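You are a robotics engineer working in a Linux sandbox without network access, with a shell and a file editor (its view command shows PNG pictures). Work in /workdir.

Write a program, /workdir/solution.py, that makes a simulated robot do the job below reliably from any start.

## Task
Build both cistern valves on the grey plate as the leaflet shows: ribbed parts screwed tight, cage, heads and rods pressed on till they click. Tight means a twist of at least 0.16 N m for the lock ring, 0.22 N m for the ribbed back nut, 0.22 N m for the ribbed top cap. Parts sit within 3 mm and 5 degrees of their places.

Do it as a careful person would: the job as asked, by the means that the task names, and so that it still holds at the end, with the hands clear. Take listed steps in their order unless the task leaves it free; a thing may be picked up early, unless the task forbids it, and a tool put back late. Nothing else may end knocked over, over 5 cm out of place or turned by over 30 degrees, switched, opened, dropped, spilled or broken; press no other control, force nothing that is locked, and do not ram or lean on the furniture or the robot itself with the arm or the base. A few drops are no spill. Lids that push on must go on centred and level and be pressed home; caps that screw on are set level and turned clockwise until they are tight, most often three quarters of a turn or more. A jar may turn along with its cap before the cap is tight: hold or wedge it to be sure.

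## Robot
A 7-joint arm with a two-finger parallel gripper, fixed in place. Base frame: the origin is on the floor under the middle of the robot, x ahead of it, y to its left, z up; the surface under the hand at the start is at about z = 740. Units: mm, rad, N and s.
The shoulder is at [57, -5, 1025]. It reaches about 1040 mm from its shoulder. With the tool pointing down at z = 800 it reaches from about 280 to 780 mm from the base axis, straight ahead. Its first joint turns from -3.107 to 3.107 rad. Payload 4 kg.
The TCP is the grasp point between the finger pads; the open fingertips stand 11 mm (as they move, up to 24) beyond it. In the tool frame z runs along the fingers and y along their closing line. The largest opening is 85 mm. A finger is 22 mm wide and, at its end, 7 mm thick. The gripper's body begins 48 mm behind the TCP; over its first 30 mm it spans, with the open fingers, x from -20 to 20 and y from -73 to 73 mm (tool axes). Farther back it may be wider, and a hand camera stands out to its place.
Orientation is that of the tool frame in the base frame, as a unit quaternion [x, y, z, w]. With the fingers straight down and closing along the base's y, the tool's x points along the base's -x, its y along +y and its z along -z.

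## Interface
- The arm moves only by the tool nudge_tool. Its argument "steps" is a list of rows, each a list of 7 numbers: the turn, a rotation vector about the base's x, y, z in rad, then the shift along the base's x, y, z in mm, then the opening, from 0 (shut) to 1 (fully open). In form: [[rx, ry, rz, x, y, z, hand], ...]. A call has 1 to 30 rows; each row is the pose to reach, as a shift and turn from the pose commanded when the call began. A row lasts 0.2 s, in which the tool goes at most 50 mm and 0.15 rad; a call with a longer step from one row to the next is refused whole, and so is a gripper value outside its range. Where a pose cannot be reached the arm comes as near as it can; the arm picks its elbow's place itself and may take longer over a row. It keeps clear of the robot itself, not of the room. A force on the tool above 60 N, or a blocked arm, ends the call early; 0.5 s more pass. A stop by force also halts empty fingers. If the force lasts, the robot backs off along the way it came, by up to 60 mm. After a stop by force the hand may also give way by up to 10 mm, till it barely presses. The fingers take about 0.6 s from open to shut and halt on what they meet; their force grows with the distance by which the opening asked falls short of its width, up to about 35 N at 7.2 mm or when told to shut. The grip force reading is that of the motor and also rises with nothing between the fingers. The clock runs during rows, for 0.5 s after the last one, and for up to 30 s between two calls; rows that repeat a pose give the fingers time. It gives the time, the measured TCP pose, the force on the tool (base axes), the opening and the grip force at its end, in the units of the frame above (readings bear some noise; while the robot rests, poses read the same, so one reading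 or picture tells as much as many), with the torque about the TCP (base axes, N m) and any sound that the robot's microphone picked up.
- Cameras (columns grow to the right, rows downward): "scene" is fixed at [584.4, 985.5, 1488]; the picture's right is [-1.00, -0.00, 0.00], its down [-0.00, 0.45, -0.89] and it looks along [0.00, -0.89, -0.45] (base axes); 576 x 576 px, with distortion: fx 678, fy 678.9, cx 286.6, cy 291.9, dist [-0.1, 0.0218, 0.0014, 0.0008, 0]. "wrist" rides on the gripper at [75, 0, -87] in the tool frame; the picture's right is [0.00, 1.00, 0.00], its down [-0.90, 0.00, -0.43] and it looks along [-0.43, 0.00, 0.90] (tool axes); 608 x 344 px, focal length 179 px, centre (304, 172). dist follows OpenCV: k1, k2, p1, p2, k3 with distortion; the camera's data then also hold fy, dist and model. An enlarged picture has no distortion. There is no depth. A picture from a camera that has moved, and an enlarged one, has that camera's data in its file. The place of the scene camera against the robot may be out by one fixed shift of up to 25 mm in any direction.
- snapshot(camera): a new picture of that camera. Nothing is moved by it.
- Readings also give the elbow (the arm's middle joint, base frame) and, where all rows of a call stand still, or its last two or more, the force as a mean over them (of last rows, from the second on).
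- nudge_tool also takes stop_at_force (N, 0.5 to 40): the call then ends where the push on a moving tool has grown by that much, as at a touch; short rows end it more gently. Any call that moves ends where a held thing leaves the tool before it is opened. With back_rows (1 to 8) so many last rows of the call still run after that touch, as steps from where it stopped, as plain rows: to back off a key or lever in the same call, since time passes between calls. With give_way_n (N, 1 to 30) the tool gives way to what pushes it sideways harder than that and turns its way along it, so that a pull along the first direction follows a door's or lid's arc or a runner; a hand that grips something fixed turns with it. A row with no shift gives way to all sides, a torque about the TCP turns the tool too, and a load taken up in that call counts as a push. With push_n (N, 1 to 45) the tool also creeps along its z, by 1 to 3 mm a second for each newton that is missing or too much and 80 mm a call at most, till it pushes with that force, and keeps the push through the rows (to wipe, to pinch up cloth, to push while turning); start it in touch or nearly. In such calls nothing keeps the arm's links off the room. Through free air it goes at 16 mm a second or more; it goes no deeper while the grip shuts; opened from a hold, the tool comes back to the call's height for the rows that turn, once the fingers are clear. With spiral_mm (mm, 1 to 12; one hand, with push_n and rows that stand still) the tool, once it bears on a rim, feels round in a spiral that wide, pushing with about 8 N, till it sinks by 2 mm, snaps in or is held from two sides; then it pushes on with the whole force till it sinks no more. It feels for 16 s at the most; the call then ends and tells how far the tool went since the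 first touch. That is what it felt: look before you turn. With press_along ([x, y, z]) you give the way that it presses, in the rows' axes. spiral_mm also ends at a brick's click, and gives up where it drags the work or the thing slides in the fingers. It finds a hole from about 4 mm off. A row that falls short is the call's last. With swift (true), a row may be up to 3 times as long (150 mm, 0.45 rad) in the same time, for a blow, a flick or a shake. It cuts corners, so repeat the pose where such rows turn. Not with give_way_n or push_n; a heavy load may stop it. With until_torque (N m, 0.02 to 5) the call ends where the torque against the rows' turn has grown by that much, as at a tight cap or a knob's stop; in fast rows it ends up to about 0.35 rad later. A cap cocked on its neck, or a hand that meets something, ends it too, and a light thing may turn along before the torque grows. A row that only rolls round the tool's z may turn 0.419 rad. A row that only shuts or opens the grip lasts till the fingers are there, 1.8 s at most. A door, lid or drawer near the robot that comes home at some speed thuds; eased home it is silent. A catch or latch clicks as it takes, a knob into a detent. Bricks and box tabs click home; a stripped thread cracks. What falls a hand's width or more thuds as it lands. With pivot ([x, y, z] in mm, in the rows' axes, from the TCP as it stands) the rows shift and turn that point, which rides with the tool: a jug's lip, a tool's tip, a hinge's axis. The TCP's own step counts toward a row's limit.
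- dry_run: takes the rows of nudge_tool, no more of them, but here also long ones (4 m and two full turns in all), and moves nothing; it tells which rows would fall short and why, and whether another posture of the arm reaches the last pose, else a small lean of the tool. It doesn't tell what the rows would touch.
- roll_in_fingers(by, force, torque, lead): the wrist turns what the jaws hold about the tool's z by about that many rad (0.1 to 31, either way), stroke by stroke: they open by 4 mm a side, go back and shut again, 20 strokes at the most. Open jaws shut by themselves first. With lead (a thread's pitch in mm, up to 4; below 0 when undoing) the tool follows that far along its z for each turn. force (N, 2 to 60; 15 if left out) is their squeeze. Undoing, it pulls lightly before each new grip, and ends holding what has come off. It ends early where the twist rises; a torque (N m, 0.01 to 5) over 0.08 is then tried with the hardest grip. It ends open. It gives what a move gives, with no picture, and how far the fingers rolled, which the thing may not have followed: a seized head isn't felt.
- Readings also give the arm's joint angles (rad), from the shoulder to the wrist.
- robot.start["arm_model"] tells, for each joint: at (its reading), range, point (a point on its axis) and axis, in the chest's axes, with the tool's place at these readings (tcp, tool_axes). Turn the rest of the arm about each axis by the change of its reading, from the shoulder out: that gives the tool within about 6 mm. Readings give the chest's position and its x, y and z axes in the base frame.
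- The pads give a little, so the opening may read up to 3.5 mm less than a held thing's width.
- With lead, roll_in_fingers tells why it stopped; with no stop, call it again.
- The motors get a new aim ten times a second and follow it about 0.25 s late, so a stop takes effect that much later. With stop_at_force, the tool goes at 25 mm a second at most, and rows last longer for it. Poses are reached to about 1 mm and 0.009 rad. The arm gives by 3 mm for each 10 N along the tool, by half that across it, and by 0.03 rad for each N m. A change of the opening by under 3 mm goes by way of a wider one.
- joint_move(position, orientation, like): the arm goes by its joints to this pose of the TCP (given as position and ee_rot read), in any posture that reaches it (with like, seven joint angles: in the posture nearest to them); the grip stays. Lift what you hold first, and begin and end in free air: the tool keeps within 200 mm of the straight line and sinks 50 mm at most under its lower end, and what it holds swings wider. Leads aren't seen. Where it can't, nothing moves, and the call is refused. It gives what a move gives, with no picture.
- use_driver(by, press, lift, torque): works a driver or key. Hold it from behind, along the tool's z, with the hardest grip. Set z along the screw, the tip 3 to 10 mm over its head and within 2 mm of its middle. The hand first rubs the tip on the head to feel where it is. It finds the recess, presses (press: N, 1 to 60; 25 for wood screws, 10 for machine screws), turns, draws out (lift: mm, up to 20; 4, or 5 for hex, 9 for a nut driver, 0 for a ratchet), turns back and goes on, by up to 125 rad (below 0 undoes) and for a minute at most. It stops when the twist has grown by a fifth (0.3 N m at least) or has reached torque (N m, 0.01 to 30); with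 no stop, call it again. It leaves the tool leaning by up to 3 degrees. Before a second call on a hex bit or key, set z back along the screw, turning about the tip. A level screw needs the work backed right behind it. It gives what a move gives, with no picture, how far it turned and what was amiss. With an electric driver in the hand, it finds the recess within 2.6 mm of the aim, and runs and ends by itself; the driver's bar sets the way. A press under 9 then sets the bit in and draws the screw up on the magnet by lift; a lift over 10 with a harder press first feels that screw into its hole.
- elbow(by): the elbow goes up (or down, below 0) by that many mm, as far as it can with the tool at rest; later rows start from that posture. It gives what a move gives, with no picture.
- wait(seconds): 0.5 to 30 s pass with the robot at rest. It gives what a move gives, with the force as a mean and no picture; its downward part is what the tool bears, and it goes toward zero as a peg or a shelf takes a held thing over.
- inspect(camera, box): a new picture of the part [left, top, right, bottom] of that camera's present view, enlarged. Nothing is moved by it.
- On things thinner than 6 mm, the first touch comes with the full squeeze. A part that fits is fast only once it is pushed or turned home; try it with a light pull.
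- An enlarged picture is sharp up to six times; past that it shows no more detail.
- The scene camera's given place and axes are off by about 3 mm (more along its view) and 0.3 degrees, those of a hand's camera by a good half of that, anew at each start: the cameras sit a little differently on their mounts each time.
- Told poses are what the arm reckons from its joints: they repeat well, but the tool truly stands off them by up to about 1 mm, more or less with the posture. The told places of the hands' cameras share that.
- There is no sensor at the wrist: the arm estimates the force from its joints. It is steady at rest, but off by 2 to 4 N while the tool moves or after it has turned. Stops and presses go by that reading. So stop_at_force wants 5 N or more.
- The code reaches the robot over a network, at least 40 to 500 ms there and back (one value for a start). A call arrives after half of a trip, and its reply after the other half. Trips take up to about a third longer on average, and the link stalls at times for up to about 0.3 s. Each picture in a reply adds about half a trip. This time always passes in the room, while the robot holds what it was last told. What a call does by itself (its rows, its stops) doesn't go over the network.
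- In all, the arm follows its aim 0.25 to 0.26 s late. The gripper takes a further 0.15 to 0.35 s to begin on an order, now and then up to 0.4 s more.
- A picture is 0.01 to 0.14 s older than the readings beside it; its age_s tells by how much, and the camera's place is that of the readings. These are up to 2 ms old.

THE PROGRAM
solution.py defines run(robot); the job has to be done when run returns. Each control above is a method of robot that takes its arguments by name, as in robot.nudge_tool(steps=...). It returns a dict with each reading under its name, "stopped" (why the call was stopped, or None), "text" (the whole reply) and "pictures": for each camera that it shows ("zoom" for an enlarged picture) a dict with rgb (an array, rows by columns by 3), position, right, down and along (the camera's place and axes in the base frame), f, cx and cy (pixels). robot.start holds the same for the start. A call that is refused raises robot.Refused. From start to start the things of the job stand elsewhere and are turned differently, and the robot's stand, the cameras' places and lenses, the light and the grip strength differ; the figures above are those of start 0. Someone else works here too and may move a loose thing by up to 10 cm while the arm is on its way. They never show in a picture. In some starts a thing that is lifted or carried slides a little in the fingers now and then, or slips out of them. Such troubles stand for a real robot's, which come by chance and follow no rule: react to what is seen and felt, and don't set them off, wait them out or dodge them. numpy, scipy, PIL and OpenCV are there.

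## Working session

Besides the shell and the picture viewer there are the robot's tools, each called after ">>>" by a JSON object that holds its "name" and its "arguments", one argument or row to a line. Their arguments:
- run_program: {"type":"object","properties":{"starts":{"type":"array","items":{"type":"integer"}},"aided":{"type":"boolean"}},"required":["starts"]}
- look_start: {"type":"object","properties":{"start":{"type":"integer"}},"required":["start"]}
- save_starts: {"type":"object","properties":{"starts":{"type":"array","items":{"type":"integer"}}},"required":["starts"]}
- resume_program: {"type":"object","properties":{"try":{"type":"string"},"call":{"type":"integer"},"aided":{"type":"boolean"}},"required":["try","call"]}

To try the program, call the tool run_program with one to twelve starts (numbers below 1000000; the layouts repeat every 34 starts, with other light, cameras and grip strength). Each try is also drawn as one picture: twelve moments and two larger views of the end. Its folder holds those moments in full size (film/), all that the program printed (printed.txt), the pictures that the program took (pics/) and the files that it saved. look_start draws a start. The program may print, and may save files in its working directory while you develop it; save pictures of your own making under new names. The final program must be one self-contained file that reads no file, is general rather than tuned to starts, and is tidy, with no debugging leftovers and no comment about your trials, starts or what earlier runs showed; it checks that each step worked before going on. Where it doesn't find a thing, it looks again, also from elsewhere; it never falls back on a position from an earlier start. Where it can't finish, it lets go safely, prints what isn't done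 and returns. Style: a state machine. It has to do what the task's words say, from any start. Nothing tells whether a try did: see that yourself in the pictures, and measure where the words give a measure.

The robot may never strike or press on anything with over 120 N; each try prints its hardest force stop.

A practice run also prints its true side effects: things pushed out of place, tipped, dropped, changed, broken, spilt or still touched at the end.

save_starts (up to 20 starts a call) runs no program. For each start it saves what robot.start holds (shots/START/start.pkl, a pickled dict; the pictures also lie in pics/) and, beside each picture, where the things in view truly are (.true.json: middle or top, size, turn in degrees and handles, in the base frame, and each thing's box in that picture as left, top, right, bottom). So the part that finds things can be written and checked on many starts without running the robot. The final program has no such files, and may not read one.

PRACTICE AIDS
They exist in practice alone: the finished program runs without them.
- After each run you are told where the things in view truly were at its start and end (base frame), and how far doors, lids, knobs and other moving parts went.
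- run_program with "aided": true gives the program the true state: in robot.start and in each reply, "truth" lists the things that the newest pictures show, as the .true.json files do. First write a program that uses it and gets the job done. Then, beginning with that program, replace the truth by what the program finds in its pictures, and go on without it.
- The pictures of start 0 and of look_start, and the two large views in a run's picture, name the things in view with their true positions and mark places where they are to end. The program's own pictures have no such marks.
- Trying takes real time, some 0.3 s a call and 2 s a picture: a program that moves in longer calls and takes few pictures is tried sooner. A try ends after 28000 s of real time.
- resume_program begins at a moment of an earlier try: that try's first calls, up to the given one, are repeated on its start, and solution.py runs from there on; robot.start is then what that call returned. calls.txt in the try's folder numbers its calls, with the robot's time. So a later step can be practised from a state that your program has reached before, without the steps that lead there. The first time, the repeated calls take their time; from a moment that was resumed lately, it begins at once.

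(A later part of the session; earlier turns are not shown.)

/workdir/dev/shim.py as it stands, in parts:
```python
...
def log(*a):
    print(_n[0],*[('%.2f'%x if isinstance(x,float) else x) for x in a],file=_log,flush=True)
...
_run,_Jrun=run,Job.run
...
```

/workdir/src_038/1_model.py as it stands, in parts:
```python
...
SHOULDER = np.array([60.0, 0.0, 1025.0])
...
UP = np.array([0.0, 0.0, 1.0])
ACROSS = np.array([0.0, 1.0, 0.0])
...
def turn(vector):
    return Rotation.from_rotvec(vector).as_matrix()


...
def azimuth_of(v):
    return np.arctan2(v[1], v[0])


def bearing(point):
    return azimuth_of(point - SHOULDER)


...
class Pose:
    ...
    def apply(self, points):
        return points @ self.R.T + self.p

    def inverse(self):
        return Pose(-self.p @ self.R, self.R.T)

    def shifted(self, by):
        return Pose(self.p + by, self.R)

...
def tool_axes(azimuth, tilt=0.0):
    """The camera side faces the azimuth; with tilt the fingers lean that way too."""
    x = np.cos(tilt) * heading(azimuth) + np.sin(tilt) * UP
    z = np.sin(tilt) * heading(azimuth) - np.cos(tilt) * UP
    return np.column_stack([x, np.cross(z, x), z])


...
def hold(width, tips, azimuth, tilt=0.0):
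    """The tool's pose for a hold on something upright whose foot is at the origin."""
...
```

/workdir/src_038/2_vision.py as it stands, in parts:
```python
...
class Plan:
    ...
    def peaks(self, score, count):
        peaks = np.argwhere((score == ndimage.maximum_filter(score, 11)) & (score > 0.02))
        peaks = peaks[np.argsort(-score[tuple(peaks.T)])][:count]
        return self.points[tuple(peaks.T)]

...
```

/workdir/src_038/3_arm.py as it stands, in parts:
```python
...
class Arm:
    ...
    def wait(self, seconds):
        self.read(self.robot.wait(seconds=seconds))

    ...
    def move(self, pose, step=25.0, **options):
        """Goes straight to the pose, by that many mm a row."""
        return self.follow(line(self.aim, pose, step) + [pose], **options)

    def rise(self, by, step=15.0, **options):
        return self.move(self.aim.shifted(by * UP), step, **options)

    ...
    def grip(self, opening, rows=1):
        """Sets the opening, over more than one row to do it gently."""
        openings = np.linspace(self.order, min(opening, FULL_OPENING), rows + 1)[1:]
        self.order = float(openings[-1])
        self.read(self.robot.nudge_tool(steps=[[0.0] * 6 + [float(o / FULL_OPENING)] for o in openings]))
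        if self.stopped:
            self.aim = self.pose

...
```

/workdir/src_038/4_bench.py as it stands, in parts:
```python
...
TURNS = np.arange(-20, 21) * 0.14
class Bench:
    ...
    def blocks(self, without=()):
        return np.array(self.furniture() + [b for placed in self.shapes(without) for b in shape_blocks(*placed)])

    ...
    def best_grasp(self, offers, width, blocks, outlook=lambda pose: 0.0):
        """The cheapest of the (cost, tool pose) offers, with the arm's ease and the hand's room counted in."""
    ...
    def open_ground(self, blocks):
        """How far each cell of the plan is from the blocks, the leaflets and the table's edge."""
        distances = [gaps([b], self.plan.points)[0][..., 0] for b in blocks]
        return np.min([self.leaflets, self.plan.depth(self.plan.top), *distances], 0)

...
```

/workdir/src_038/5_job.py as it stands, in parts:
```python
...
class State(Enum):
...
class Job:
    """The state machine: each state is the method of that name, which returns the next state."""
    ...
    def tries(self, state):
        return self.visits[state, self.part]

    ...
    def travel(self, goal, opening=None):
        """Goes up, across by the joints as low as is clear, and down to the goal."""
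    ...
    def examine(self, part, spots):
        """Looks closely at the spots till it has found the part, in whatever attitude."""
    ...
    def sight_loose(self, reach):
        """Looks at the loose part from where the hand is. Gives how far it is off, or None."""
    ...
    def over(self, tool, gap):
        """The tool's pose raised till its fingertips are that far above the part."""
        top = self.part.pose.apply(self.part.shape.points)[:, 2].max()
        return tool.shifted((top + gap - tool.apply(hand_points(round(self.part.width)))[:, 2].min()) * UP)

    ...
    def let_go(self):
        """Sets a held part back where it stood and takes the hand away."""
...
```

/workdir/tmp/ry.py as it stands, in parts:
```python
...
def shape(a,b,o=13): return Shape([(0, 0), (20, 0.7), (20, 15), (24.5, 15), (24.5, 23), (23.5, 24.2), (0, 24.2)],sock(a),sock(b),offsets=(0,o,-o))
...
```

```bash
cd /workdir && cat src/4_bench.py && sed -n 200,400p src/1_model.py
```

```text
# ---------------------------------------------------------------- the bench

TURNS = np.arange(-20, 21) * 0.14


class Bench:
    """What is known of the things on the table, and the holds that they leave room for."""

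    def __init__(self):
        self.parts = valve_set()
        self.plan = self.plate = self.rack = self.leaflets = self.free = None
        self.axis = {}
        self.missed = []        # tool poses that have failed

    def __getitem__(self, name):
        return next(part for part in self.parts if part.name == name)

    @property
    def loose(self):
        return [part for part in self.parts if not part.fitted]

    def take_in(self, plan):
        """Finds the plate, the rack and the leaflets on the plan."""
        self.plan, self.plate = plan, plan.plate()
        if self.plate is None:
            return False
        for valve, side in (("flush", -1), ("fill", 1)):
            self.axis[valve] = self.plate.apply(side * VALVE_SPACING / 2 * heading(0))
        self.rack = plan.rack()
        fixed = gaps(self.furniture(), plan.points)[0].min(-1)
        covered = plan.top & ~plan.bare & (fixed > 12)
        leaflets = covered & (plan.depth(plan.depth(covered) > 42) > -75)
        self.leaflets = -plan.depth(leaflets)
        self.free = (plan.depth(covered) < 42) & (plan.depth(plan.top) > -6)
        return True

    def furniture(self):
        plate = block(self.plate.p, PLATE_HEIGHT, 1, PLATE_HALF, azimuth_of(self.plate.R[:, 0]))
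        return [plate] + [self.rack] * (self.rack is not None)

    def floor(self, points, margin=3):
        """The height over the table of what things would lie on there."""
        return ((gaps(self.furniture(), points)[0] < margin) * (np.array(self.furniture())[:, 2] - TABLE)).max(-1)

    def standing_room(self, plan):
        return self.plan.lookup(self.free, plan.points) & (self.floor(plan.points) == 0)

    def find_standing(self, plan):
        """Gives each loose part the best of the places that no better match has taken."""
        allowed = self.standing_room(plan)
        offers = [(score, part, pose) for part in self.loose for score, pose in plan.candidates(part, allowed)]
        offers += [(likeness(plan.views, part, part.pose) + 0.1, part, part.pose) for part in self.loose if part.pose]
        found = {}
        for score, part, pose in sorted(offers, key=lambda offer: -offer[0]):
            taken = any(apart(pose.p, other_pose.p) < part.shape.radius + other.shape.radius - 4
                        for other, other_pose in found.items())
            if score > 0.3 and part not in found and not taken:
                found[part] = pose
                log("found", part.name, pose.p, score, err(part, pose))
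        for part in self.loose:
            part.pose = found.get(part)

    def find_tumbled(self, views, part, spot):
        """(likeness, pose) of the part near the spot, in an attitude that doesn't sink it into what it lies on."""

        def merit(fit):
            points = fit[1].apply(part.shape.points)
            return fit[0] - 0.25 * ramp((TABLE + self.floor(points, -5) - points[:, 2]).max(), 2, 6)

        score, pose = max(tumbled_poses(views, part, spot), key=merit)
        middle = pose.apply(part.shape.middle)
        if part.reversible and pose.R[:, 2] @ (2 * UP - heading(bearing(middle))) < 0:
            pose = pose.turned(np.pi * pose.R[:, 0], middle)
        foot = at_height(middle, self.floor(middle))
        if pose.lean < 0.08 and abs(pose.p[2] - foot[2]) < 4:
            pose = Pose(foot, turn(azimuth_of(pose.R[:, 0]) * UP))
        return score, pose

    def suspects(self, plan, part):
        """The spots at which the part may be, the likeliest first."""
        floor = self.floor(plan.points)
        likely = self.plan.lookup(self.free & (self.leaflets > 0), plan.points) & ((floor == 0) | (part.colour in HUES))
        standing = sorted(plan.candidates(part, self.standing_room(plan)), key=lambda fit: -fit[0])
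        faint = [pose.apply(part.shape.middle) for score, pose in standing[:2] if score > 0.1]
        patches = list(plan.patches(part, floor, likely, 4))
        spots = [part.middle] if part.pose else []
        for spot in patches[:1] + faint[:1] + patches[1:3] + faint[1:] + patches[3:]:
            if all(apart(spot, other) > part.shape.extent for other in spots):
                spots.append(spot)
        return spots

    def shapes(self, without=()):
        shapes = [(SEAT, Pose(self.axis["flush"])), (STEM, Pose(self.axis["fill"]))]
        return shapes + [(part.shape, part.pose) for part in self.parts if part.pose and part not in without]

    def blocks(self, without=()):
        return np.array(self.furniture() + [b for placed in self.shapes(without) for b in shape_blocks(*placed)])

    def room(self, points, blocks):
        """The least distance from the points to the leaflets and to each block near them."""
        middle = (points.min(0) + points.max(0)) / 2
        near = gaps(blocks, middle)[0] < np.hypot(*np.ptp(points, axis=0)[:2]) / 2 + 20
        near &= blocks[:, 2] > points[:, 2].min() - 20
        height = points[:, 2] - TABLE
        leaflets = np.maximum(self.plan.lookup(self.leaflets, points) + 0.2 * np.minimum(height, 150),
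                              height - LEAFLET_HEIGHT).min()
        if not near.any():
            return np.array([leaflets])
        beside, above = gaps(blocks[near], points[points[:, 2] <= blocks[near, 2].max() + 20])
        return np.r_[leaflets, np.maximum(beside, above).min(0)]

    def crowding(self, pose, opening, blocks):
        """A cost for how near the hand comes to things, or to a pose that has failed: inf if it would touch."""
        hand = hand_points(round(opening))
        points = pose.apply(hand)
        if (points[:, 2] + 0.06 * np.minimum(hand[:, 2], 0)).min() < TABLE + 0.7:
            return np.inf
        room = self.room(points, blocks)
        doubt = sum(15 * np.exp(2.5 * (np.trace(pose.R.T @ miss.R) - 3))
                    for miss in self.missed if apart(pose.p, miss.p) < 30)
        return np.inf if room.min() < 0.7 else doubt + 0.1 * (np.maximum(14 - room, 0) ** 2).sum()

    def clear_over(self, pose):
        """The pose, raised till the open hand is well clear of everything, and within reach."""
        blocks, hand = self.blocks(), hand_points(round(FULL_OPENING))
        while self.room(within_reach(pose).apply(hand), blocks).min() < 18:
            pose = pose.shifted(10 * UP)
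        return within_reach(pose)

    def place_of(self, part):
        """Where the part belongs. Its x points from the flush valve to the fill valve."""
        foot = self.axis[part.valve]
        if part.guide:
            side = {"orange": 1, "green": -1}.get(part.colour, 0)
            foot = self[part.guide].pose.apply(side * SOCKET_OFFSET * heading(0))
        return Pose(at_height(foot, part.home), self.plate.R)

    def lowest(self, part, held):
        """How low the foot of the held part can go before its guide nears the palm."""
        points = held.inverse().apply(hand_points(round(part.width)))
        over = np.hypot(*points[:, :2].T) < part.shape.corners[:, 0].min() + 2
        palm = points[over & (points[:, 2] > part.shape.height + 15), 2].min(initial=np.inf)
        return max(part.home + part.travel, part.entry + 5 - palm)

    def placing(self, part, held, ignored=()):
        """(cost, pose of the part) for the best way round to set it on its guide."""
        place, blocks = self.place_of(part), self.blocks([part, *ignored])
        low = Pose(at_height(place.p, self.lowest(part, held)), place.R)
        blocks = blocks[np.hypot(*(blocks[:, :2] - place.p[:2]).T) > 5]
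        offers = []
        for yaw in np.arange(45) * 2 * np.pi / 45:
            pose = low.turned(yaw * UP, low.p)
            tool = pose @ held.inverse()
            high = tool.shifted(at_height(low.p, part.entry + 40) - low.p)
            cost = 4 * strain(tool) + strain(high) + 0.3 * abs(posture(high)[6])
            offers.append((cost + 8 * (part.name == "rod head" and yaw > 0), pose))
        return cheapest(offers, lambda pose: self.crowding(pose @ held.inverse(), part.width + 12, blocks))

    def best_grasp(self, offers, width, blocks, outlook=lambda pose: 0.0):
        """The cheapest of the (cost, tool pose) offers, with the arm's ease and the hand's room counted in."""

        def opening(pose):
            return min((self.crowding(pose, width + spare, blocks) + 0.2 * (16 - spare), width + spare)
                       for spare in (16, 9, 5))

        def surcharge(pose):
            lifted = pose.shifted(max(TABLE + 160 - pose.p[2], 60) * UP)
            cost = 4 * strain(pose) + strain(lifted) + 0.3 * abs(posture(pose)[6])
            if cost < np.inf:
                cost += opening(pose)[0]
            return cost + outlook(pose) if cost < np.inf else cost

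        slants = ((cost + 4 * (np.pi + 1 - pose.lean) ** 2, pose) for cost, pose in offers)
        total, best = cheapest(slants, surcharge)
        log("hold", total, best and (opening(best), np.pi - best.lean, posture(best)))
        return Grasp(best, width, opening(best)[1]) if total < np.inf else None

    def picking(self, part, ignored=()):
        """A grasp on the loose part from which it can be fitted now or, failing that, set down upright."""
        upright = part.pose.lean < 0.5
        if abs(part.pose.R[2, 2]) > 0.87:
            ways = azimuth_of(heading(bearing(part.pose.p)) @ part.pose.R) + np.arange(45) * 2 * np.pi / 45
        else:
            ways = azimuth_of(part.pose.R[2]) + np.add.outer([0, np.pi], np.arange(-4, 5) * 0.12).ravel()
        blocks, outlooks, due = self.blocks([part, *ignored]), {}, part is self.loose[0]

        def outlook(pose):
            held = pose.inverse() @ part.pose
            key = tuple(held.R[:, 0 if part.name == "rod head" else 2:].round(2).ravel())
            if key not in outlooks:
                outlooks[key] = self.placing(part, held, ignored)[0] if due else 0.0
            return outlooks[key]

        tilts = np.arange(-3, 9) / 10 if upright else np.arange(-16, 17) / 10
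        holds = [(tilt, part.pose @ hold(part.width, part.tips, way, tilt)) for tilt in tilts for way in ways]
        offers = [(3 * tilt ** 2 + 2 * (tilt != 0), pose) for tilt, pose in holds]
        if part.pose.lean < 1.9 and (grasp := self.best_grasp(offers, part.width, blocks, outlook)):
            return replace(grasp, fitting=due)

        for width, height in part.girths or [(part.width, (part.tips + part.shape.height) / 2)]:
            pinch, offers = part.pose.apply(height * UP), []
            for way, tilt in product(ways[::2], np.arange(-62, 63) / 20):
                R = part.pose.R @ tool_axes(way, tilt)
                for depth in (11, 7, 4, 2) * bool(R[2, 2] < -0.4):
                    pose = Pose(pinch - R @ [-np.clip(20 * R[2, 0], -6, 6), 0, tip_reach(width) - depth], R)
                    offers.append((30 * abs(tilt) + (14 + width * np.sin(tilt) ** 2) / depth, pose))
            if grasp := self.best_grasp(offers, width, blocks):
                return replace(grasp, fitting=False)
        return None

    def in_the_way(self, part):
        """A loose neighbour that can be taken away and would then leave room for a grasp on the part."""
        others = [other for other in self.loose if other.pose and other is not part]
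        others.sort(key=lambda other: apart(other.middle, part.middle))
        return next((other for other in others[:3] if self.picking(part, [other]) and self.picking(other)), None)

    def open_ground(self, blocks):
        """How far each cell of the plan is from the blocks, the leaflets and the table's edge."""
        distances = [gaps([b], self.plan.points)[0][..., 0] for b in blocks]
        return np.min([self.leaflets, self.plan.depth(self.plan.top), *distances], 0)

    def shoving(self, part):
        """The tool's first and last pose for pushing a part into the open, or nearer, with shut fingers."""
        blocks, points = self.blocks([part]), part.pose.apply(part.shape.points)
        ground, offers = self.open_ground(blocks), []
        middle = at_height(part.middle, points[:, 2].min() - TABLE)
        for way in np.arange(24) * np.pi / 12:
            behind = ((middle - points) @ heading(way)).max() + 16
            for length in (25, 45, 65):
                track = self.plan.lookup(ground, points + np.linspace(15, length, 4)[:, None, None] * heading(way))
                stretch = max(apart(middle + length * heading(way), SHOULDER) - 600, 0)
                cost = 0.1 * length + stretch + max(60 - track[-1].min(), 0) + 60 * (track.min() < 0)
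                for azimuth, tilt, aside in product(way + np.arange(4) * np.pi / 2, (0, 0.3, 0.6, 0.9), (0, 8, -8)):
                    first = hold(0, 2.5, azimuth, tilt).shifted(middle + turn(way * UP) @ [-behind, aside, 0])
                    last = first.shifted((length + 5) * heading(way))
                    offers.append((cost + 20 * tilt + abs(aside), (first, last)))
        return cheapest(offers, lambda ends: sum(strain(pose) + 0.3 * self.crowding(pose, 0, blocks)
                                                 for pose in [ends[0]] + line(*ends, 30)))[1]

    def resting(self, part, held, width):
        """The grasp in which to set the held part down on bare table, so that it rests as upright as can be."""
        plan, blocks = self.plan, self.blocks([part])
        room = self.open_ground(blocks)
        stretch = abs(np.linalg.norm((plan.points - SHOULDER)[..., :2], axis=-1) - 520)
        spots = plan.peaks((np.minimum(room, 140) - 0.2 * stretch) * (room > 50) * (stretch < 190), 5)
        level, offers = np.arctan2(held.R[0, 2], -held.R[2, 2]), []
        for lean in range(0, int(np.degrees(abs(level))) + 4, 3):
            rest = part.shape.falls[min(lean + 5, 180)]
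            cost = 30 * rest + 40 * abs(np.radians(lean) - rest)
            tilt = level - np.copysign(np.radians(lean), level)
            for (rank, spot), angle in product(enumerate(spots), TURNS[::2] if abs(tilt) < 1.7 else []):
                R = tool_axes(bearing(spot) + angle, tilt)
                points = held.apply(part.shape.points) @ R.T
                tool = Pose(spot - np.r_[points.mean(0)[:2], points[:, 2].min()], R)
                offers += [(cost + 0.5 * gap + 0.3 * rank, tool.shifted(gap * UP)) for gap in (0.5, 8)]
        return self.best_grasp(offers, width, blocks)

    def gripping(self, part, width, tips):
        """A grasp on a part that sits on its valve, from straight above if there is room."""
        foot = part.pose.p
        offers = [(50 * (tilt != 0), hold(width, tips, bearing(foot) + way, tilt).shifted(foot))
                  for tilt in np.arange(-12, 13) / 10 for way in TURNS[::2]]
        if grasp := self.best_grasp(offers, width, self.blocks([part])):
            return grasp
        raise Trouble(f"there is no room to take hold of the {part.name}")

    def nut_arc(self, nut, tilt):
        """The longest clockwise sweep of azimuths round the stem that a tilted hand has room for."""
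        foot, blocks = self.place_of(nut).p, self.blocks()
        blocks = blocks[np.hypot(*(blocks[:, :2] - foot[:2]).T) > 5]
        for margin in (14, 9, 4):
            arcs = [[]]
            for azimuth in bearing(foot) - TURNS[2:-2]:
                pose = hold(nut.width, nut.tips, azimuth, tilt).shifted(foot)
                clear = (strain(pose) < 0.8 and posture(pose)[5] > 0.24 and strain(pose.shifted(30 * UP)) < np.inf
                         and self.room(pose.apply(hand_points(58)), blocks).min() > margin)
                arcs.append(arcs[-1] + [azimuth] if clear else [])
            arc = max(arcs, key=len)
            if len(arc) > 8:
                break
        spare = max(len(arc) - 17, 0) // 2
        return arc[spare:spare + 17]


# ---------------------------------------------------------------- the valve set

def tube(inner, outer, height, base=0):
    return [(inner, base), (outer, base), (outer, height), (inner, height)]


def stepped(inner, lower, step, upper, height):
    return [(inner, 0), (lower, 0), (lower, step), (upper, step), (upper, height), (inner, height)]


def cup(inner, outer, roof, hole, height):
    return [(inner, 0), (outer, 0), (outer, height), (hole, height), (hole, roof), (inner, roof)]


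SEAT = Shape([(0, 12), (34, 12), (34, 24), (26, 24), (26, 32), (21, 32), (9, 32), (7, 32), (7, 83), (5, 85), (0, 85)])
STEM = Shape([(0, 12), (20, 12), (20, 20), (9, 20), (9, 111), (9, 135), (6, 135), (6, 111), (0, 111)])
SOCKET_OFFSET = 14.0
VALVE_SPACING = 105.0
PLATE_HALF = (101.0, 55.0)
PLATE_HEIGHT = 12.0
RACK_HALF = (70.0, 28.0)
RACK_HEIGHT = 20.0
LEAFLET_HEIGHT = 290.0


@dataclass(eq=False)
class Part:
    name: str
    colour: str
    shape: Shape
    valve: str
    width: float = 0        # where the fingers hold it
    tips: float = 0         # height of the fingertips over its foot
    entry: float = 0        # height of its foot over the table as it meets its guide
    home: float = 0         # the same once it is in place
    fixing: str = "loose"   # loose, click or screw
    travel: float = 0       # the last stretch, which takes pressing or screwing
    pitch: float = 0        # of its thread
    torque: float = 0       # N m that count as tight
    span: float = 0         # opening at which both fingertips stand on its top
    guide: str = None       # the part that takes it, if that can stand off the valve's axis
    girths: tuple = ()      # other (width, height) places at which it is held to turn it over
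    coloured: float = 1     # the share of its skin that has its colour
    proof: float = 0.14     # the support from which it counts as seen on its guide
    reversible: bool = False
    pose: Pose = None
    fitted: bool = False

    @property
    def middle(self):
        return self.pose.apply(self.shape.middle)


def valve_set():
    """The parts in the leaflet's order."""
    seal = Shape(stepped(7.5, 25, 4, 11.8, 14))
    nut = Shape(stepped(9.5, 20.6, 3.2, 17.5, 16.5))
    pipe = Shape(stepped(12.4, 23.2, 3.5, 15, 135.1))
    strainer = Shape([(0, 0), *[(5.4, band) for band in (0, 6.1, 11.7, 15.7, 21.3, 25.3, 30.9, 37)], (0, 37)])
    inlet = Shape([(0, 18), (9.4, 18), (9.4, 0), (14.6, 0), (14.6, 33), (18.6, 33), (18.6, 49.3), (14.4, 49.3),
                   (14.4, 39.3), (0, 39.3)])
    cage = Shape(tube(26.6, 30, 14), [(15.6, 79), (30, 79), (30, 88), (20.2, 88), (20.2, 112.2), (15.6, 112.2)])
    plug = Shape(stepped(0, 13.8, 10.2, 6, 23.3))
    lock = Shape(cup(21.5, 26, 17, 15.6, 19.5))
    cap = Shape(cup(19.2, 24, 13.2, 6.9, 17))
    head = Shape(stepped(0, 20, 14.5, 24.6, 24), *[tube(4, 7.5, 36, 24)] * 2,
                 offsets=(0, SOCKET_OFFSET, -SOCKET_OFFSET))
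    rod = stepped(0, 3.4, 42, 7, 56)
    return [
        Part("rubber washer", "black", Shape(tube(10.7, 17, 9)), "fill", 34, 2, 135, 20, reversible=True),
        Part("flush seal", "red", seal, "flush", 24, 5.5, 85, 32, girths=((50, 2),)),
        Part("ribbed back nut", "white", nut, "fill", 34, 5, 135, 29, "screw", 11, pitch=2, torque=0.22,
             girths=((41, 1.5),)),
        Part("overflow pipe", "white", pipe, "flush", 30, 105, 85, 36, guide="flush seal",
             girths=((30, 113), (30, 70), (30, 30)), proof=0.27),
        Part("blue float", "blue", Shape(tube(9.7, 25, 48.1)), "fill", 50, 30, 135, 45, reversible=True),
        Part("weight ring", "steel", Shape(tube(15.6, 23, 12)), "flush", 46, 2, 171, 40, proof=0.35, reversible=True),
        Part("inlet filter", "yellow", strainer, "fill", 11, 26, 135, 111, coloured=0.7, reversible=True),
        Part("yellow float", "yellow", Shape(tube(15.6, 24.5, 36.1)), "flush", 49, 20, 171, 52, reversible=True),
        Part("inlet head", "white", inlet, "fill", 37, 28, 148, 117, "click", 5.3, span=26,
             girths=((37, 40), (29, 14))),
        Part("valve cage", "white", cage, "flush", 41, 92, 171, 24, "click", girths=((41, 100), (60, 7))),
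        Part("lock ring", "blue", lock, "flush", 52, 3, 171, 120, "screw", 9.3, pitch=3, torque=0.16, span=36),
        Part("diaphragm plug", "red", plug, "fill", 12, 13, 166, 155, guide="inlet head", girths=((28, 5),)),
        Part("ribbed top cap", "glossy black", cap, "fill", 48, 3, 178, 152, "screw", 7.5, pitch=2.5, torque=0.22,
             span=32, guide="inlet head"),
        Part("rod head", "grey", head, "flush", 49, 8, 171, 157, "click", 5.7, span=30),
        Part("green push rod", "green", Shape(rod), "flush", 14, 38, 193, 181, "click", guide="rod head"),
        Part("orange push rod", "orange", Shape(rod), "flush", 14, 38, 193, 181, "click", guide="rod head"),
    ]


# ---------------------------------------------------------------- the hand

FULL_OPENING = 85.2
PALM = 48.0
PICTURE = np.array([608, 344])
FOCAL = 179.4
CAMERA = Pose(np.array([75.5, 0.0, -87.5]),
              np.array([[0, -0.903, -0.43], [1, 0, 0], [0, -0.43, 0.903]]))


def tool_axes(azimuth, tilt=0.0):
    """The camera side faces the azimuth; with tilt the fingers lean that way too."""
    x = np.cos(tilt) * heading(azimuth) + np.sin(tilt) * UP
    z = np.sin(tilt) * heading(azimuth) - np.cos(tilt) * UP
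    return np.column_stack([x, np.cross(z, x), z])


def tip_reach(opening):
    """How far the fingertips stand beyond the TCP: they swing forward as they shut."""
    return np.sqrt(57.5 ** 2 - (opening / 2 - 5.7) ** 2) - 33


def hand_boxes(opening):
    """The hand as boxes in the tool frame: low corner, high corner."""
    tip, pad = tip_reach(opening), opening / 2
    knuckle = max(pad + 32, 68)
    finger = [((-11, pad, tip - 19), (11, pad + 10, tip)),
              ((-11, pad, tip - 36), (11, pad + 14, tip - 19)),
              ((-19, pad, tip - 55), (19, pad + 34, tip - 36)),
              ((-19, pad, -92), (19, knuckle, tip - 55))]
    other = [((lo[0], -hi[1], lo[2]), (hi[0], -lo[1], hi[2])) for lo, hi in finger]
    body = [((-19, -43, -92), (19, 43, -PALM)),
            ((-40, -40, -310), (40, 40, -92)),
            ((-57, -22, -120), (-38, 22, -80)),
            ((64, -14, -114), (98, 14, -78)),
            ((38, -47, -162), (82, 47, -134))]
    return np.array(finger + other + body, float)


@lru_cache(64)
def hand_points(opening):
    """Points on the hand's skin, closest together at the fingertips."""
    points = []
    for lo, hi in hand_boxes(opening):
        gap = 5.5 if hi[2] > -12 else 9 if hi[2] > -85 else 14
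        axes = [np.linspace(a, b, int(np.ceil((b - a) / gap)) + 1) for a, b in zip(lo, hi)]
        grid = np.stack(np.meshgrid(*axes), -1).reshape(-1, 3)
        points.append(grid[(grid[:, :2] == lo[:2]).any(1) | (grid == hi).any(1)])
    return np.vstack(points)


def hold(width, tips, azimuth, tilt=0.0):
    """The tool's pose for a hold on something upright whose foot is at the origin."""
    R, slant, reach = tool_axes(azimuth, tilt), np.sin(tilt), tip_reach(width)
    depth = 4 + slant ** 2 * (width / 4 - 3.2)
    pinch = np.array([-np.clip(20 * slant, -6, 6), 0, reach - depth])
    lowest = np.array([-11 * np.sign(tilt), 0, reach])
    return Pose(np.r_[-(R @ pinch)[:2], tips - (R @ lowest)[2]], R)


@dataclass
class Grasp:
    pose: Pose
    width: float
    opening: float          # with which the fingers come and go
    fitting: bool = True    # whether the part can be fitted from it


# ---------------------------------------------------------------- things in the way

def block(centre, height, radius, half=(0.0, 0.0), yaw=0.0):
    """Something that stands on the table: a rectangle grown by the radius."""
    return [centre[0], centre[1], TABLE + height, radius, half[0], half[1], yaw]


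def gaps(blocks, points):
    """How far each point lies beside and above each block."""
    x, y, top, radius, half_x, half_y, yaw = np.array(blocks).T
    dx, dy = points[..., :1] - x, points[..., 1:2] - y
    u = abs(dx * np.cos(yaw) + dy * np.sin(yaw)) - half_x
    v = abs(dy * np.cos(yaw) - dx * np.sin(yaw)) - half_y
    beside = np.hypot(np.maximum(u, 0), np.maximum(v, 0)) + np.minimum(np.maximum(u, v), 0)
    return beside - radius, points[..., 2:] - top


def shape_blocks(shape, pose):
    """Round blocks that hold the shape."""
    if pose.lean < 0.15:
        steps = [(r, z) for r, z in shape.corners
                 if r > 0 and not any(r2 >= r and z2 > z for r2, z2 in shape.corners)]
        blocks = [block(pose.apply(z * UP), pose.p[2] + z + 0.7 - TABLE, r) for r, z in steps]
        if len(shape.solids) == 3:
            blocks.append(block(pose.p, pose.p[2] + shape.height - TABLE, 7.5,
                                (SOCKET_OFFSET, 0), azimuth_of(pose.R[:, 0])))
        return blocks
    line = pose.apply(np.linspace(0, shape.height, int(shape.height / 12) + 2)[:, None] * UP)
    return [block(p, p[2] - TABLE + shape.radius * np.sin(pose.lean), shape.radius) for p in line]
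```

```bash
cd /workdir && cat dev/shim.py dev/e20.py dev/e21.py build.sh
```

```text
# ======== DEV SHIM
import pickle, time, os, sys, traceback, gzip, base64
np.set_printoptions(suppress=True, precision=2, linewidth=250, legacy='1.25')
_log=open('log.txt','w'); _n=[0]; _truth={}; _t0=time.time(); _job=[None]
def log(*a):
    print(_n[0],*[('%.2f'%x if isinstance(x,float) else x) for x in a],file=_log,flush=True)
_known=('stopped','text','time_s','position','ee_rot','force','ft_torque','grip_width','grasp_force','joint angles','elbow','chest position','chest axes','pictures','truth','mean force',"joints allow a turn about the tool's z of",'taken','stops so far')
class Spy:
    def __init__(s,r): s.r=r; s.start=r.start; s.Refused=r.Refused
    def __getattr__(s,name):
        f=getattr(s.r,name)
        def g(**kw):
            try: r=f(**kw)
            except Exception as e:
                log('  !REFUSED',name,e,{k:v for k,v in kw.items() if k!='steps'}); raise
            _n[0]+=1
            for t in r.get('truth') or []: _truth[t['name']]=dict(t,n=_n[0])
            o={k:v for k,v in kw.items() if k not in('steps','position','orientation','like','camera','press_along')}
            if 'steps' in kw: o['n']=len(kw['steps']); o['last']=np.round(kw['steps'][-1],2).tolist()
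            if 'position' in r: log('  >',name[:5],o,r['position'],'F',r.get('mean force',r['force']),'T',r['ft_torque'],'w',r['grip_width'],r['grasp_force'],'q3,6,7',[round(r['joint angles'][i],2) for i in (2,5,6)],'t',r['time_s'],r['stopped'] or '',{k:v for k,v in r.items() if k not in _known and not k.startswith('stopped in')} or '')
            elif r.get('heard'): log('  > picture heard',r['heard'])
            return r
        return g
def err(part,pose):
    t=_truth.get(part.name)
    if not t: return ''
    return 'TRUE d %s foot %.0f yaw %.0f tilt %s%s'%(np.round(pose.apply(part.shape.middle)-t['centre'],1) if pose else t['centre'],t['foot_top_z'][0]-740,t['yaw'],t['tilt'],'' if t['n']>=_n[0]-4 else ' (old)')
def dump(view,name,pose,tag):
    pic=dict(rgb=cv2.imencode('.png',view.rgb[...,::-1])[1].tobytes(),f=view.f,cx=view.centre[0]+.5,cy=view.centre[1]+.5,position=view.told.p,right=view.told.R[:,0],down=view.told.R[:,1],along=view.told.R[:,2])
    j=_job[0]; P=lambda x: x and (x.p,x.R)
    with open('views.pkl','ab') as f: pickle.dump(dict(n=_n[0],pic=pic,tool=P(view.tool),opening=view.opening,table=view.table,name=name,pose=P(pose),tag=tag,truth=dict(_truth),held=P(j.held),axis=j.bench.axis,parts={p.name:(P(p.pose),p.fitted) for p in j.bench.parts}),f)
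_k=[0]
def show(view,part,pose,tag,*notes):
    im=view.rgb.copy(); _k[0]+=1
    if pose:
        P=pose.apply(part.shape.edges(pose.inverse().apply(view.eye),3)[0]); P=P[view.shows(P,part.shape)]
        for u in view.project(P): cv2.circle(im,tuple(np.round(np.clip(u,-9999,9999)*16).astype(int).tolist()),10,(255,0,255),-1,cv2.LINE_AA,4)
    cv2.putText(im,f'{_n[0]} {tag}',(130,16),0,.5,(255,255,0))
    cv2.imwrite(f'v{_n[0]:04d}_{_k[0]%10}_{tag}.jpg',im[:,112:-112,::-1])
    dump(view,part.name,pose,tag); log(tag,part.name,*notes,err(part,pose))
def peek(j,tag):
    if not _truth: return
    p=j.part; pose=j.arm.pose@j.held if j.held else p.pose
    view=j.look(pose.apply(p.shape.points),12) if pose and tag!='parked' else j.arm.picture((0,0,608,344))
    o={'lock ring':'valve cage','ribbed top cap':'inlet head'}.get(p.name)
    show(view,p,pose,tag,*(['REL',(_truth[p.name]['yaw']-_truth[o]['yaw'])%360,'base',_truth[o]['yaw'],_truth[o]['foot_top_z'][0]-740] if o else []))
def enter(j,state):
    log('==',state.name,j.part and j.part.name,j.tries(state),'clicks',j.arm.clicks,'real %.0f'%(time.time()-_t0))
    if j.bench.plate is None: return
    if state.name not in('CHOOSE','SEARCH','RECOVER','APPROACH','SET_DOWN','CHECK','ALIGN','CLICK','WIND_NUT','RUN_DOWN','TIGHTEN_RING','TIGHTEN_CAP','LINE_UP','PRESS_AGAIN','PARK'): return
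    b=j.bench; pl=b.plan; P=lambda x: x and (x.p,x.R)
    if not os.path.exists('plan.gz'):
        with gzip.open('plan.gz','wb') as f: pickle.dump((pl.points[:1,:1],pl.bare,pl.top,b.leaflets.astype(np.int16),b.free),f)
    st=dict(n=_n[0],state=state.name,part=j.part and j.part.name,held=P(j.held),grasp=j.grasp and (P(j.grasp.pose),j.grasp.width,j.grasp.opening),parts=[(P(p.pose),p.fitted) for p in b.parts],plate=P(b.plate),rack=b.rack,axis=b.axis,
            mount=j.arm.mount,table=j.arm.table,aim=P(j.arm.aim),order=j.arm.order,clicks=j.arm.clicks)
    with open('states.pkl','ab') as f: pickle.dump(st,f)
def load_state(j,blob):
    st,plan=pickle.loads(gzip.decompress(base64.b64decode(blob))); b=j.bench
    P=lambda x: x and Pose(*x)
    for p,(pose,fitted) in zip(b.parts,st['parts']): p.pose,p.fitted=P(pose),fitted
    b.plate,b.rack,b.axis=P(st['plate']),st['rack'],st['axis']
    b.plan=Plan.__new__(Plan); b.plan.points,b.plan.bare,b.plan.top,b.leaflets,b.free=plan; b.plan.views=[]; o=b.plan.points[0,0]; yy,xx=np.mgrid[:b.free.shape[0],:b.free.shape[1]]; b.plan.points=o+3.0*np.stack([xx,yy,0*xx],-1)
    j.arm.mount,j.arm.table,j.arm.aim,j.arm.order,j.arm.clicks=st['mount'],st['table'],P(st['aim']),st['order'],st['clicks']
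    j.part,j.held,j.grasp=st['part'] and b[st['part']],P(st['held']),st['grasp'] and len(st['grasp'])==3 and Grasp(P(st['grasp'][0]),*st['grasp'][1:])
    _n[0]+=st['n']; return State[st['state']]
STATE=None
_run,_Jrun=run,Job.run
def _jrun(j):
    _job[0]=j; state=load_state(j,STATE) if STATE else State.SURVEY
    _Jrun(j,setup(j,state) or state)
def setup(j,state): pass
Job.run=_jrun
def run(robot):
    try: _run(Spy(robot))
    except Exception: log(traceback.format_exc()); print(traceback.format_exc()[-600:])
    log('END real %.0f'%(time.time()-_t0))

# ---- practice only: lets go of parts on the way, to exercise the recovery
_rng=np.random.default_rng(); _carry=Job.carry; P_DROP=0.5
def _carry2(j):
    arm,part=j.arm,j.part
    if j.tries(State.CARRY)==1 and _rng.random()<{'rubber washer':.1,'weight ring':.2,'blue float':.3,'yellow float':.3}.get(part.name,P_DROP):
        way=unit((j.bench.axis[part.valve]-arm.aim.p)*[1,1,0]); up=_rng.uniform(40,110); tilt=_rng.uniform(0.1,0.4) if part.shape.height>36.5 else _rng.uniform(.3,.9); far=_rng.uniform(10,60)
        log('INJECT',part.name,up,tilt,far)
        top=within_reach(arm.aim.shifted(up*UP)); arm.move(top,20)
        end=top.turned(tilt*top.R[:,1]*_rng.choice([-1,1]),top.p).shifted(far*way)
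        body=np.vstack([hand_points(round(part.width+10)),j.held.apply(part.shape.points)])
        if strain(end)<np.inf and j.bench.room(end.apply(body),j.bench.blocks([part])).min()>8: arm.move(end)
        arm.grip(part.width+12); arm.wait(.5); arm.grip(0); j.check_grip()
    return _carry(j)
Job.carry=_carry2

# ---- practice only: stops once a part is done
_choose=Job.choose; STOP_AFTER='blue float'
def _choose2(j):
    if j.bench[STOP_AFTER].fitted: return State.PARK
    return _choose(j)
Job.choose=_choose2
#!/bin/bash
# build.sh            -> final solution.py (log()/#dev lines stripped)
# build.sh dev [extra.py|-] [run call]  -> with shim; optionally with the state saved at that call of that run
cd /workdir
if [ -z "$1" ]; then cat src/[1-9]_*.py | grep -v '#dev$' | grep -v '^ *log(' > solution.py
else cat src/[1-9]_*.py dev/shim.py > solution.py
  if [ -n "$2" ] && [ "$2" != - ]; then cat $2 >> solution.py; fi
  if [ -n "$3" ]; then python3 - $3 $4 >> solution.py <<'PY'
import sys,pickle,gzip,base64,glob
d=glob.glob(f'/workdir/runs/{sys.argv[1]}')[0]; f=open(d+'/states.pkl','rb')
while True:
    st=pickle.load(f)
    if st['n']==int(sys.argv[2]): break
print('STATE=%r'%base64.b64encode(gzip.compress(pickle.dumps((st,pickle.load(gzip.open(d+'/plan.gz')))))).decode())
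PY
  fi
fi
python3 -m py_compile solution.py
```

```bash
cd /workdir && cat > dev/e22.py <<'EOF'

# ---- practice only: turns parts upside down, to exercise turning them back
_rng=np.random.default_rng()
_names=['ribbed back nut','ribbed top cap','lock ring','flush seal','diaphragm plug','inlet head','rod head']
_names=_names[:2]+list(_rng.permutation(_names[2:]))
def _flip(j,part):
    arm,b=j.arm,j.bench
    F=Pose(part.shape.height*UP,turn(np.pi*ACROSS))
    ways=np.arange(45)*2*np.pi/45
    offers=[(-60*abs(t),hold(part.width,part.tips,w,t).shifted(part.pose.p)) for t in (-.6,-.5,-.4) for w in ways]
    g=b.best_grasp(offers,part.width,b.blocks([part]))
    if g is None: log('INJECT no grasp',part.name); return False
    j.grasp=g; j.travel(j.over(g.pose,45),g.opening); off=j.sight_loose(8)
    if off is None: log('INJECT not seen'); return False
    g.pose=g.pose.shifted(off); arm.move(g.pose,5,stop_at_force=8); arm.grip(0)
    if abs(arm.opening-part.width)>5: arm.grip(g.opening); log('INJECT bad grip'); return False
    j.held=arm.pose.inverse()@Pose(part.pose.p,turn(azimuth_of(arm.pose.R[:,0])*UP)); arm.rise(25,10)
    room=b.open_ground(b.blocks([part])); stretch=abs(np.linalg.norm((b.plan.points-SHOULDER)[...,:2],axis=-1)-600)
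    spots=b.plan.peaks((np.minimum(room,140)-0.2*stretch)*(room>50)*(stretch<190),8); offers=[]
    for tilt in np.arange(1.0,1.9,.1):
        for spot,angle in product(spots,TURNS[::2]):
            R=tool_axes(bearing(spot)+angle,tilt); pts=j.held.apply(part.shape.points)@R.T
            tool=Pose(spot-np.r_[pts.mean(0)[:2],pts[:,2].min()],R)
            offers+=[(-150*tilt+gap,tool.shifted(gap*UP)) for gap in (2,12,25,40)]
    rest=b.best_grasp(offers,part.width,b.blocks([part])) or g
    log('INJECT',part.name,'lean',np.degrees((rest.pose@j.held).lean))
    j.travel(rest.pose.shifted(15*UP)); arm.move(rest.pose,3,stop_at_force=7)
    spot,j.held=(arm.pose@j.held).apply(part.shape.middle),None
    arm.grip(rest.opening); arm.wait(3); j.examine(part,[spot]); return True
def _choose2(j):
    p=j.part
    if p.pose is None: return State.SEARCH
    return State.DONE if p.pose.lean<.1 else State.APPROACH
def _jrun2(j):
    _job[0]=j; Job.choose=lambda j: State.DONE; _Jrun(j,State.SURVEY); Job.choose=_choose2
    for n in _names:
        j.part=p=j.bench[n]
        try:
            if p.pose is None or p.pose.lean>.1 or not _flip(j,p): continue
            t=_truth[n]['tilt']; n0=_n[0]; _Jrun(j,State.CHOOSE); log('RESULT',n,'from',t,'to',_truth[n]['tilt'],'calls',_n[0]-n0,'set downs',j.tries(State.SET_DOWN))
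        except (Trouble,Dropped) as e:
            log('RESULT',n,'FAILED',repr(e),_truth[n]['tilt'])
            j.let_go()
Job.run=_jrun2
EOF
./build.sh dev dev/e22.py
```

```text
(no output)
```

>>> {"name": "run_program", "arguments": {
  "starts": [3,12,18],
  "aided": true
}}

```text
start 3: the program ran to its end; ended at 1521 s after 506 calls; force stops 0; side effects: none; picture: runs/039_start3/film.png
truly, at the start (base frame, mm): flush seal middle [735.0, -250.0, 747.0], turned 143.0 degrees; overflow pipe middle [718.0, -104.0, 807.0], turned -121.0 degrees; weight ring middle [405.0, -111.0, 746.0], turned 91.0 degrees; yellow float middle [541.0, -14.0, 758.0], turned 1.0 degrees; rubber washer middle [460.0, -177.0, 744.0], turned 167.0 degrees; blue float middle [492.0, -91.0, 764.0], turned 52.0 degrees; inlet filter middle [358.0, -217.0, 758.0], turned -105.0 degrees; diaphragm plug middle [307.0, -180.0, 751.0], turned 71.0 degrees; valve cage middle [824.0, -57.0, 796.0], turned 126.0 degrees; lock ring middle [699.0, 104.0, 749.0], turned 22.0 degrees; rod head middle [853.0, 64.0, 758.0], turned -70.0 degrees; green push rod middle [649.0, -243.0, 768.0], turned -92.0 degrees; orange push rod middle [407.0, -337.0, 768.0], turned -62.0 degrees; ribbed back nut middle [310.0, -285.0, 748.0], turned -89.0 degrees; inlet head middle [373.0, -417.0, 764.0], turned -3.0 degrees; ribbed top cap middle [238.0, -602.0, 748.0], turned -151.0 degrees
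truly, at the end (base frame, mm): flush seal middle [234.0, -390.0, 747.0], turned 26.0 degrees; overflow pipe middle [718.0, -104.0, 807.0], turned -121.0 degrees; weight ring middle [405.0, -111.0, 746.0], turned 91.0 degrees; yellow float middle [541.0, -14.0, 758.0], turned 1.0 degrees; rubber washer middle [460.0, -177.0, 744.0], turned 167.0 degrees; blue float middle [492.0, -91.0, 764.0], turned 52.0 degrees; inlet filter middle [358.0, -217.0, 758.0], turned -105.0 degrees; diaphragm plug middle [233.0, -709.0, 751.0], turned 66.0 degrees; valve cage middle [824.0, -57.0, 796.0], turned 126.0 degrees; lock ring middle [689.0, 65.0, 749.0], turned 79.0 degrees; rod head middle [202.0, -492.0, 758.0], turned 35.0 degrees; green push rod middle [649.0, -243.0, 768.0], turned -92.0 degrees; orange push rod middle [407.0, -337.0, 768.0], turned -62.0 degrees; ribbed back nut middle [105.0, -519.0, 748.0], turned 2.0 degrees; inlet head middle [856.0, 150.0, 764.0], turned 94.0 degrees; ribbed top cap middle [249.0, -585.0, 748.0], turned 176.0 degrees
Both valves are built.

start 12: the program ran to its end; ended at 1745 s after 532 calls; force stops 0; side effects: none; picture: runs/039_start12/film.png
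truly, at the start (base frame, mm): flush seal middle [697.0, -295.0, 747.0], turned -163.0 degrees; overflow pipe middle [699.0, 40.0, 807.0], turned -8.0 degrees; weight ring middle [610.0, -84.0, 746.0], turned -169.0 degrees; yellow float middle [661.0, -437.0, 758.0], turned -13.0 degrees; rubber washer middle [560.0, -503.0, 744.0], turned -43.0 degrees; blue float middle [180.0, -601.0, 764.0], turned 10.0 degrees; inlet filter middle [394.0, -333.0, 758.0], turned -39.0 degrees; diaphragm plug middle [317.0, -347.0, 751.0], turned -134.0 degrees; valve cage middle [659.0, -167.0, 796.0], turned 12.0 degrees; lock ring middle [763.0, -41.0, 749.0], turned -160.0 degrees; rod head middle [885.0, -50.0, 758.0], turned -148.0 degrees; green push rod middle [445.0, -756.0, 768.0], turned -85.0 degrees; orange push rod middle [546.0, -234.0, 768.0], turned 24.0 degrees; ribbed back nut middle [439.0, -398.0, 748.0], turned 56.0 degrees; inlet head middle [303.0, -717.0, 764.0], turned -140.0 degrees; ribbed top cap middle [309.0, -455.0, 748.0], turned 117.0 degrees
truly, at the end (base frame, mm): flush seal middle [860.0, 70.0, 747.0], turned -83.0 degrees; overflow pipe middle [699.0, 40.0, 807.0], turned -8.0 degrees; weight ring middle [610.0, -84.0, 746.0], turned -169.0 degrees; yellow float middle [661.0, -437.0, 758.0], turned -13.0 degrees; rubber washer middle [560.0, -503.0, 744.0], turned -43.0 degrees; blue float middle [180.0, -601.0, 764.0], turned 10.0 degrees; inlet filter middle [394.0, -333.0, 758.0], turned -39.0 degrees; diaphragm plug middle [532.0, -143.0, 751.0], turned -26.0 degrees; valve cage middle [659.0, -167.0, 796.0], turned 12.0 degrees; lock ring middle [63.0, -677.0, 749.0], turned -177.0 degrees; rod head middle [307.0, -357.0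, 758.0], turned 165.0 degrees; green push rod middle [445.0, -756.0, 768.0], turned -85.0 degrees; orange push rod middle [546.0, -234.0, 768.0], turned 24.0 degrees; ribbed back nut middle [201.0, -487.0, 748.0], turned -4.0 degrees; inlet head middle [451.0, -243.0, 764.0], turned -157.0 degrees; ribbed top cap middle [351.0, -473.0, 748.0], turned 99.0 degrees
Both valves are built.

start 18: the program ran to its end; ended at 1613 s after 564 calls; force stops 0; side effects: none; picture: runs/039_start18/film.png
truly, at the start (base frame, mm): flush seal middle [353.0, 248.0, 747.0], turned -105.0 degrees; overflow pipe middle [271.0, 470.0, 807.0], turned -138.0 degrees; weight ring middle [279.0, 563.0, 746.0], turned 57.0 degrees; yellow float middle [183.0, 513.0, 758.0], turned 7.0 degrees; rubber washer middle [387.0, 441.0, 744.0], turned -144.0 degrees; blue float middle [532.0, 152.0, 764.0], turned 111.0 degrees; inlet filter middle [597.0, 373.0, 758.0], turned 171.0 degrees; diaphragm plug middle [660.0, 25.0, 751.0], turned -16.0 degrees; valve cage middle [575.0, 506.0, 796.0], turned -126.0 degrees; lock ring middle [470.0, 597.0, 749.0], turned 159.0 degrees; rod head middle [180.0, 640.0, 758.0], turned -130.0 degrees; green push rod middle [735.0, 70.0, 768.0], turned -30.0 degrees; orange push rod middle [402.0, 309.0, 768.0], turned 128.0 degrees; ribbed back nut middle [473.0, 104.0, 748.0], turned 156.0 degrees; inlet head middle [640.0, 94.0, 764.0], turned 46.0 degrees; ribbed top cap middle [821.0, 272.0, 748.0], turned -36.0 degrees
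truly, at the end (base frame, mm): flush seal middle [658.0, -21.0, 747.0], turned -92.0 degrees; overflow pipe middle [271.0, 470.0, 807.0], turned -138.0 degrees; weight ring middle [279.0, 563.0, 746.0], turned 57.0 degrees; yellow float middle [183.0, 513.0, 758.0], turned 7.0 degrees; rubber washer middle [387.0, 441.0, 744.0], turned -144.0 degrees; blue float middle [532.0, 152.0, 764.0], turned 111.0 degrees; inlet filter middle [597.0, 373.0, 758.0], turned 171.0 degrees; diaphragm plug middle [69.0, 573.0, 751.0], turned -131.0 degrees; valve cage middle [575.0, 506.0, 796.0], turned -126.0 degrees; lock ring middle [415.0, 573.0, 749.0], turned 104.0 degrees; rod head middle [156.0, 678.0, 758.0], turned -90.0 degrees; green push rod middle [735.0, 70.0, 768.0], turned -30.0 degrees; orange push rod middle [402.0, 309.0, 768.0], turned 128.0 degrees; ribbed back nut middle [24.0, 679.0, 748.0], turned -125.0 degrees; inlet head middle [572.0, 43.0, 764.0], turned 136.0 degrees; ribbed top cap middle [766.0, -73.0, 748.0], turned -37.0 degrees
Both valves are built.
```

```bash
cd /workdir; for s in 3 12 18; do echo "-- $s"; grep -h -E "RESULT|INJECT|Traceback|HINDERED" runs/039_start$s/log.txt | cut -c1-160; done
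```

```text
-- 3
51 INJECT ribbed back nut lean 108.79
126 RESULT ribbed back nut from 0 to 0 calls 59 set downs 1
134 INJECT ribbed top cap lean 120.30
228 RESULT ribbed top cap from 180 to 0 calls 79 set downs 2
236 INJECT flush seal lean 103.01
275 RESULT flush seal from 180 to 0 calls 24 set downs 1
283 INJECT rod head lean 114.40
355 RESULT rod head from 70 to 0 calls 57 set downs 1
363 INJECT lock ring lean 120.20
456 RESULT lock ring from 180 to 0 calls 78 set downs 2
464 INJECT diaphragm plug lean 103.13
478 RESULT diaphragm plug from 0 to 0 calls 0 set downs 0
486 INJECT inlet head lean 120.26
501 RESULT inlet head from 0 to 0 calls 0 set downs 0
-- 12
47 INJECT ribbed back nut lean 108.87
109 RESULT ribbed back nut from 180 to 0 calls 46 set downs 2
117 INJECT ribbed top cap lean 120.46
209 RESULT ribbed top cap from 180 to 0 calls 76 set downs 2
217 INJECT lock ring lean 108.89
280 RESULT lock ring from 180 to 0 calls 47 set downs 2
288 INJECT inlet head lean 120.60
354 RESULT inlet head from 83 to 0 calls 50 set downs 1
362 INJECT diaphragm plug lean 103.35
402 RESULT diaphragm plug from 90 to 0 calls 25 set downs 1
410 INJECT flush seal lean 102.98
426 RESULT flush seal from 0 to 0 calls 0 set downs 0
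433 INJECT rod head lean 114.54
522 RESULT rod head from 145 to 0 calls 73 set downs 2
-- 18
48 INJECT ribbed back nut lean 108.92
74 HINDERED Traceback (most recent call last):
Traceback (most recent call last):
Traceback (most recent call last):
Traceback (most recent call last):
89 RESULT ribbed back nut from 103 to 0 calls 26 set downs 2
97 INJECT ribbed top cap lean 120.33
187 RESULT ribbed top cap from 180 to 0 calls 75 set downs 2
195 INJECT diaphragm plug lean 103.24
232 RESULT diaphragm plug from 120 to 0 calls 23 set downs 1
240 INJECT rod head lean 114.60
324 RESULT rod head from 180 to 0 calls 70 set downs 3
332 INJECT flush seal lean 108.73
399 RESULT flush seal from 0 to 0 calls 52 set downs 1
407 INJECT inlet head lean 120.10
472 RESULT inlet head from 84 to 0 calls 51 set downs 1
479 INJECT lock ring lean 120.60
545 RESULT lock ring from 180 to 0 calls 51 set downs 2
```

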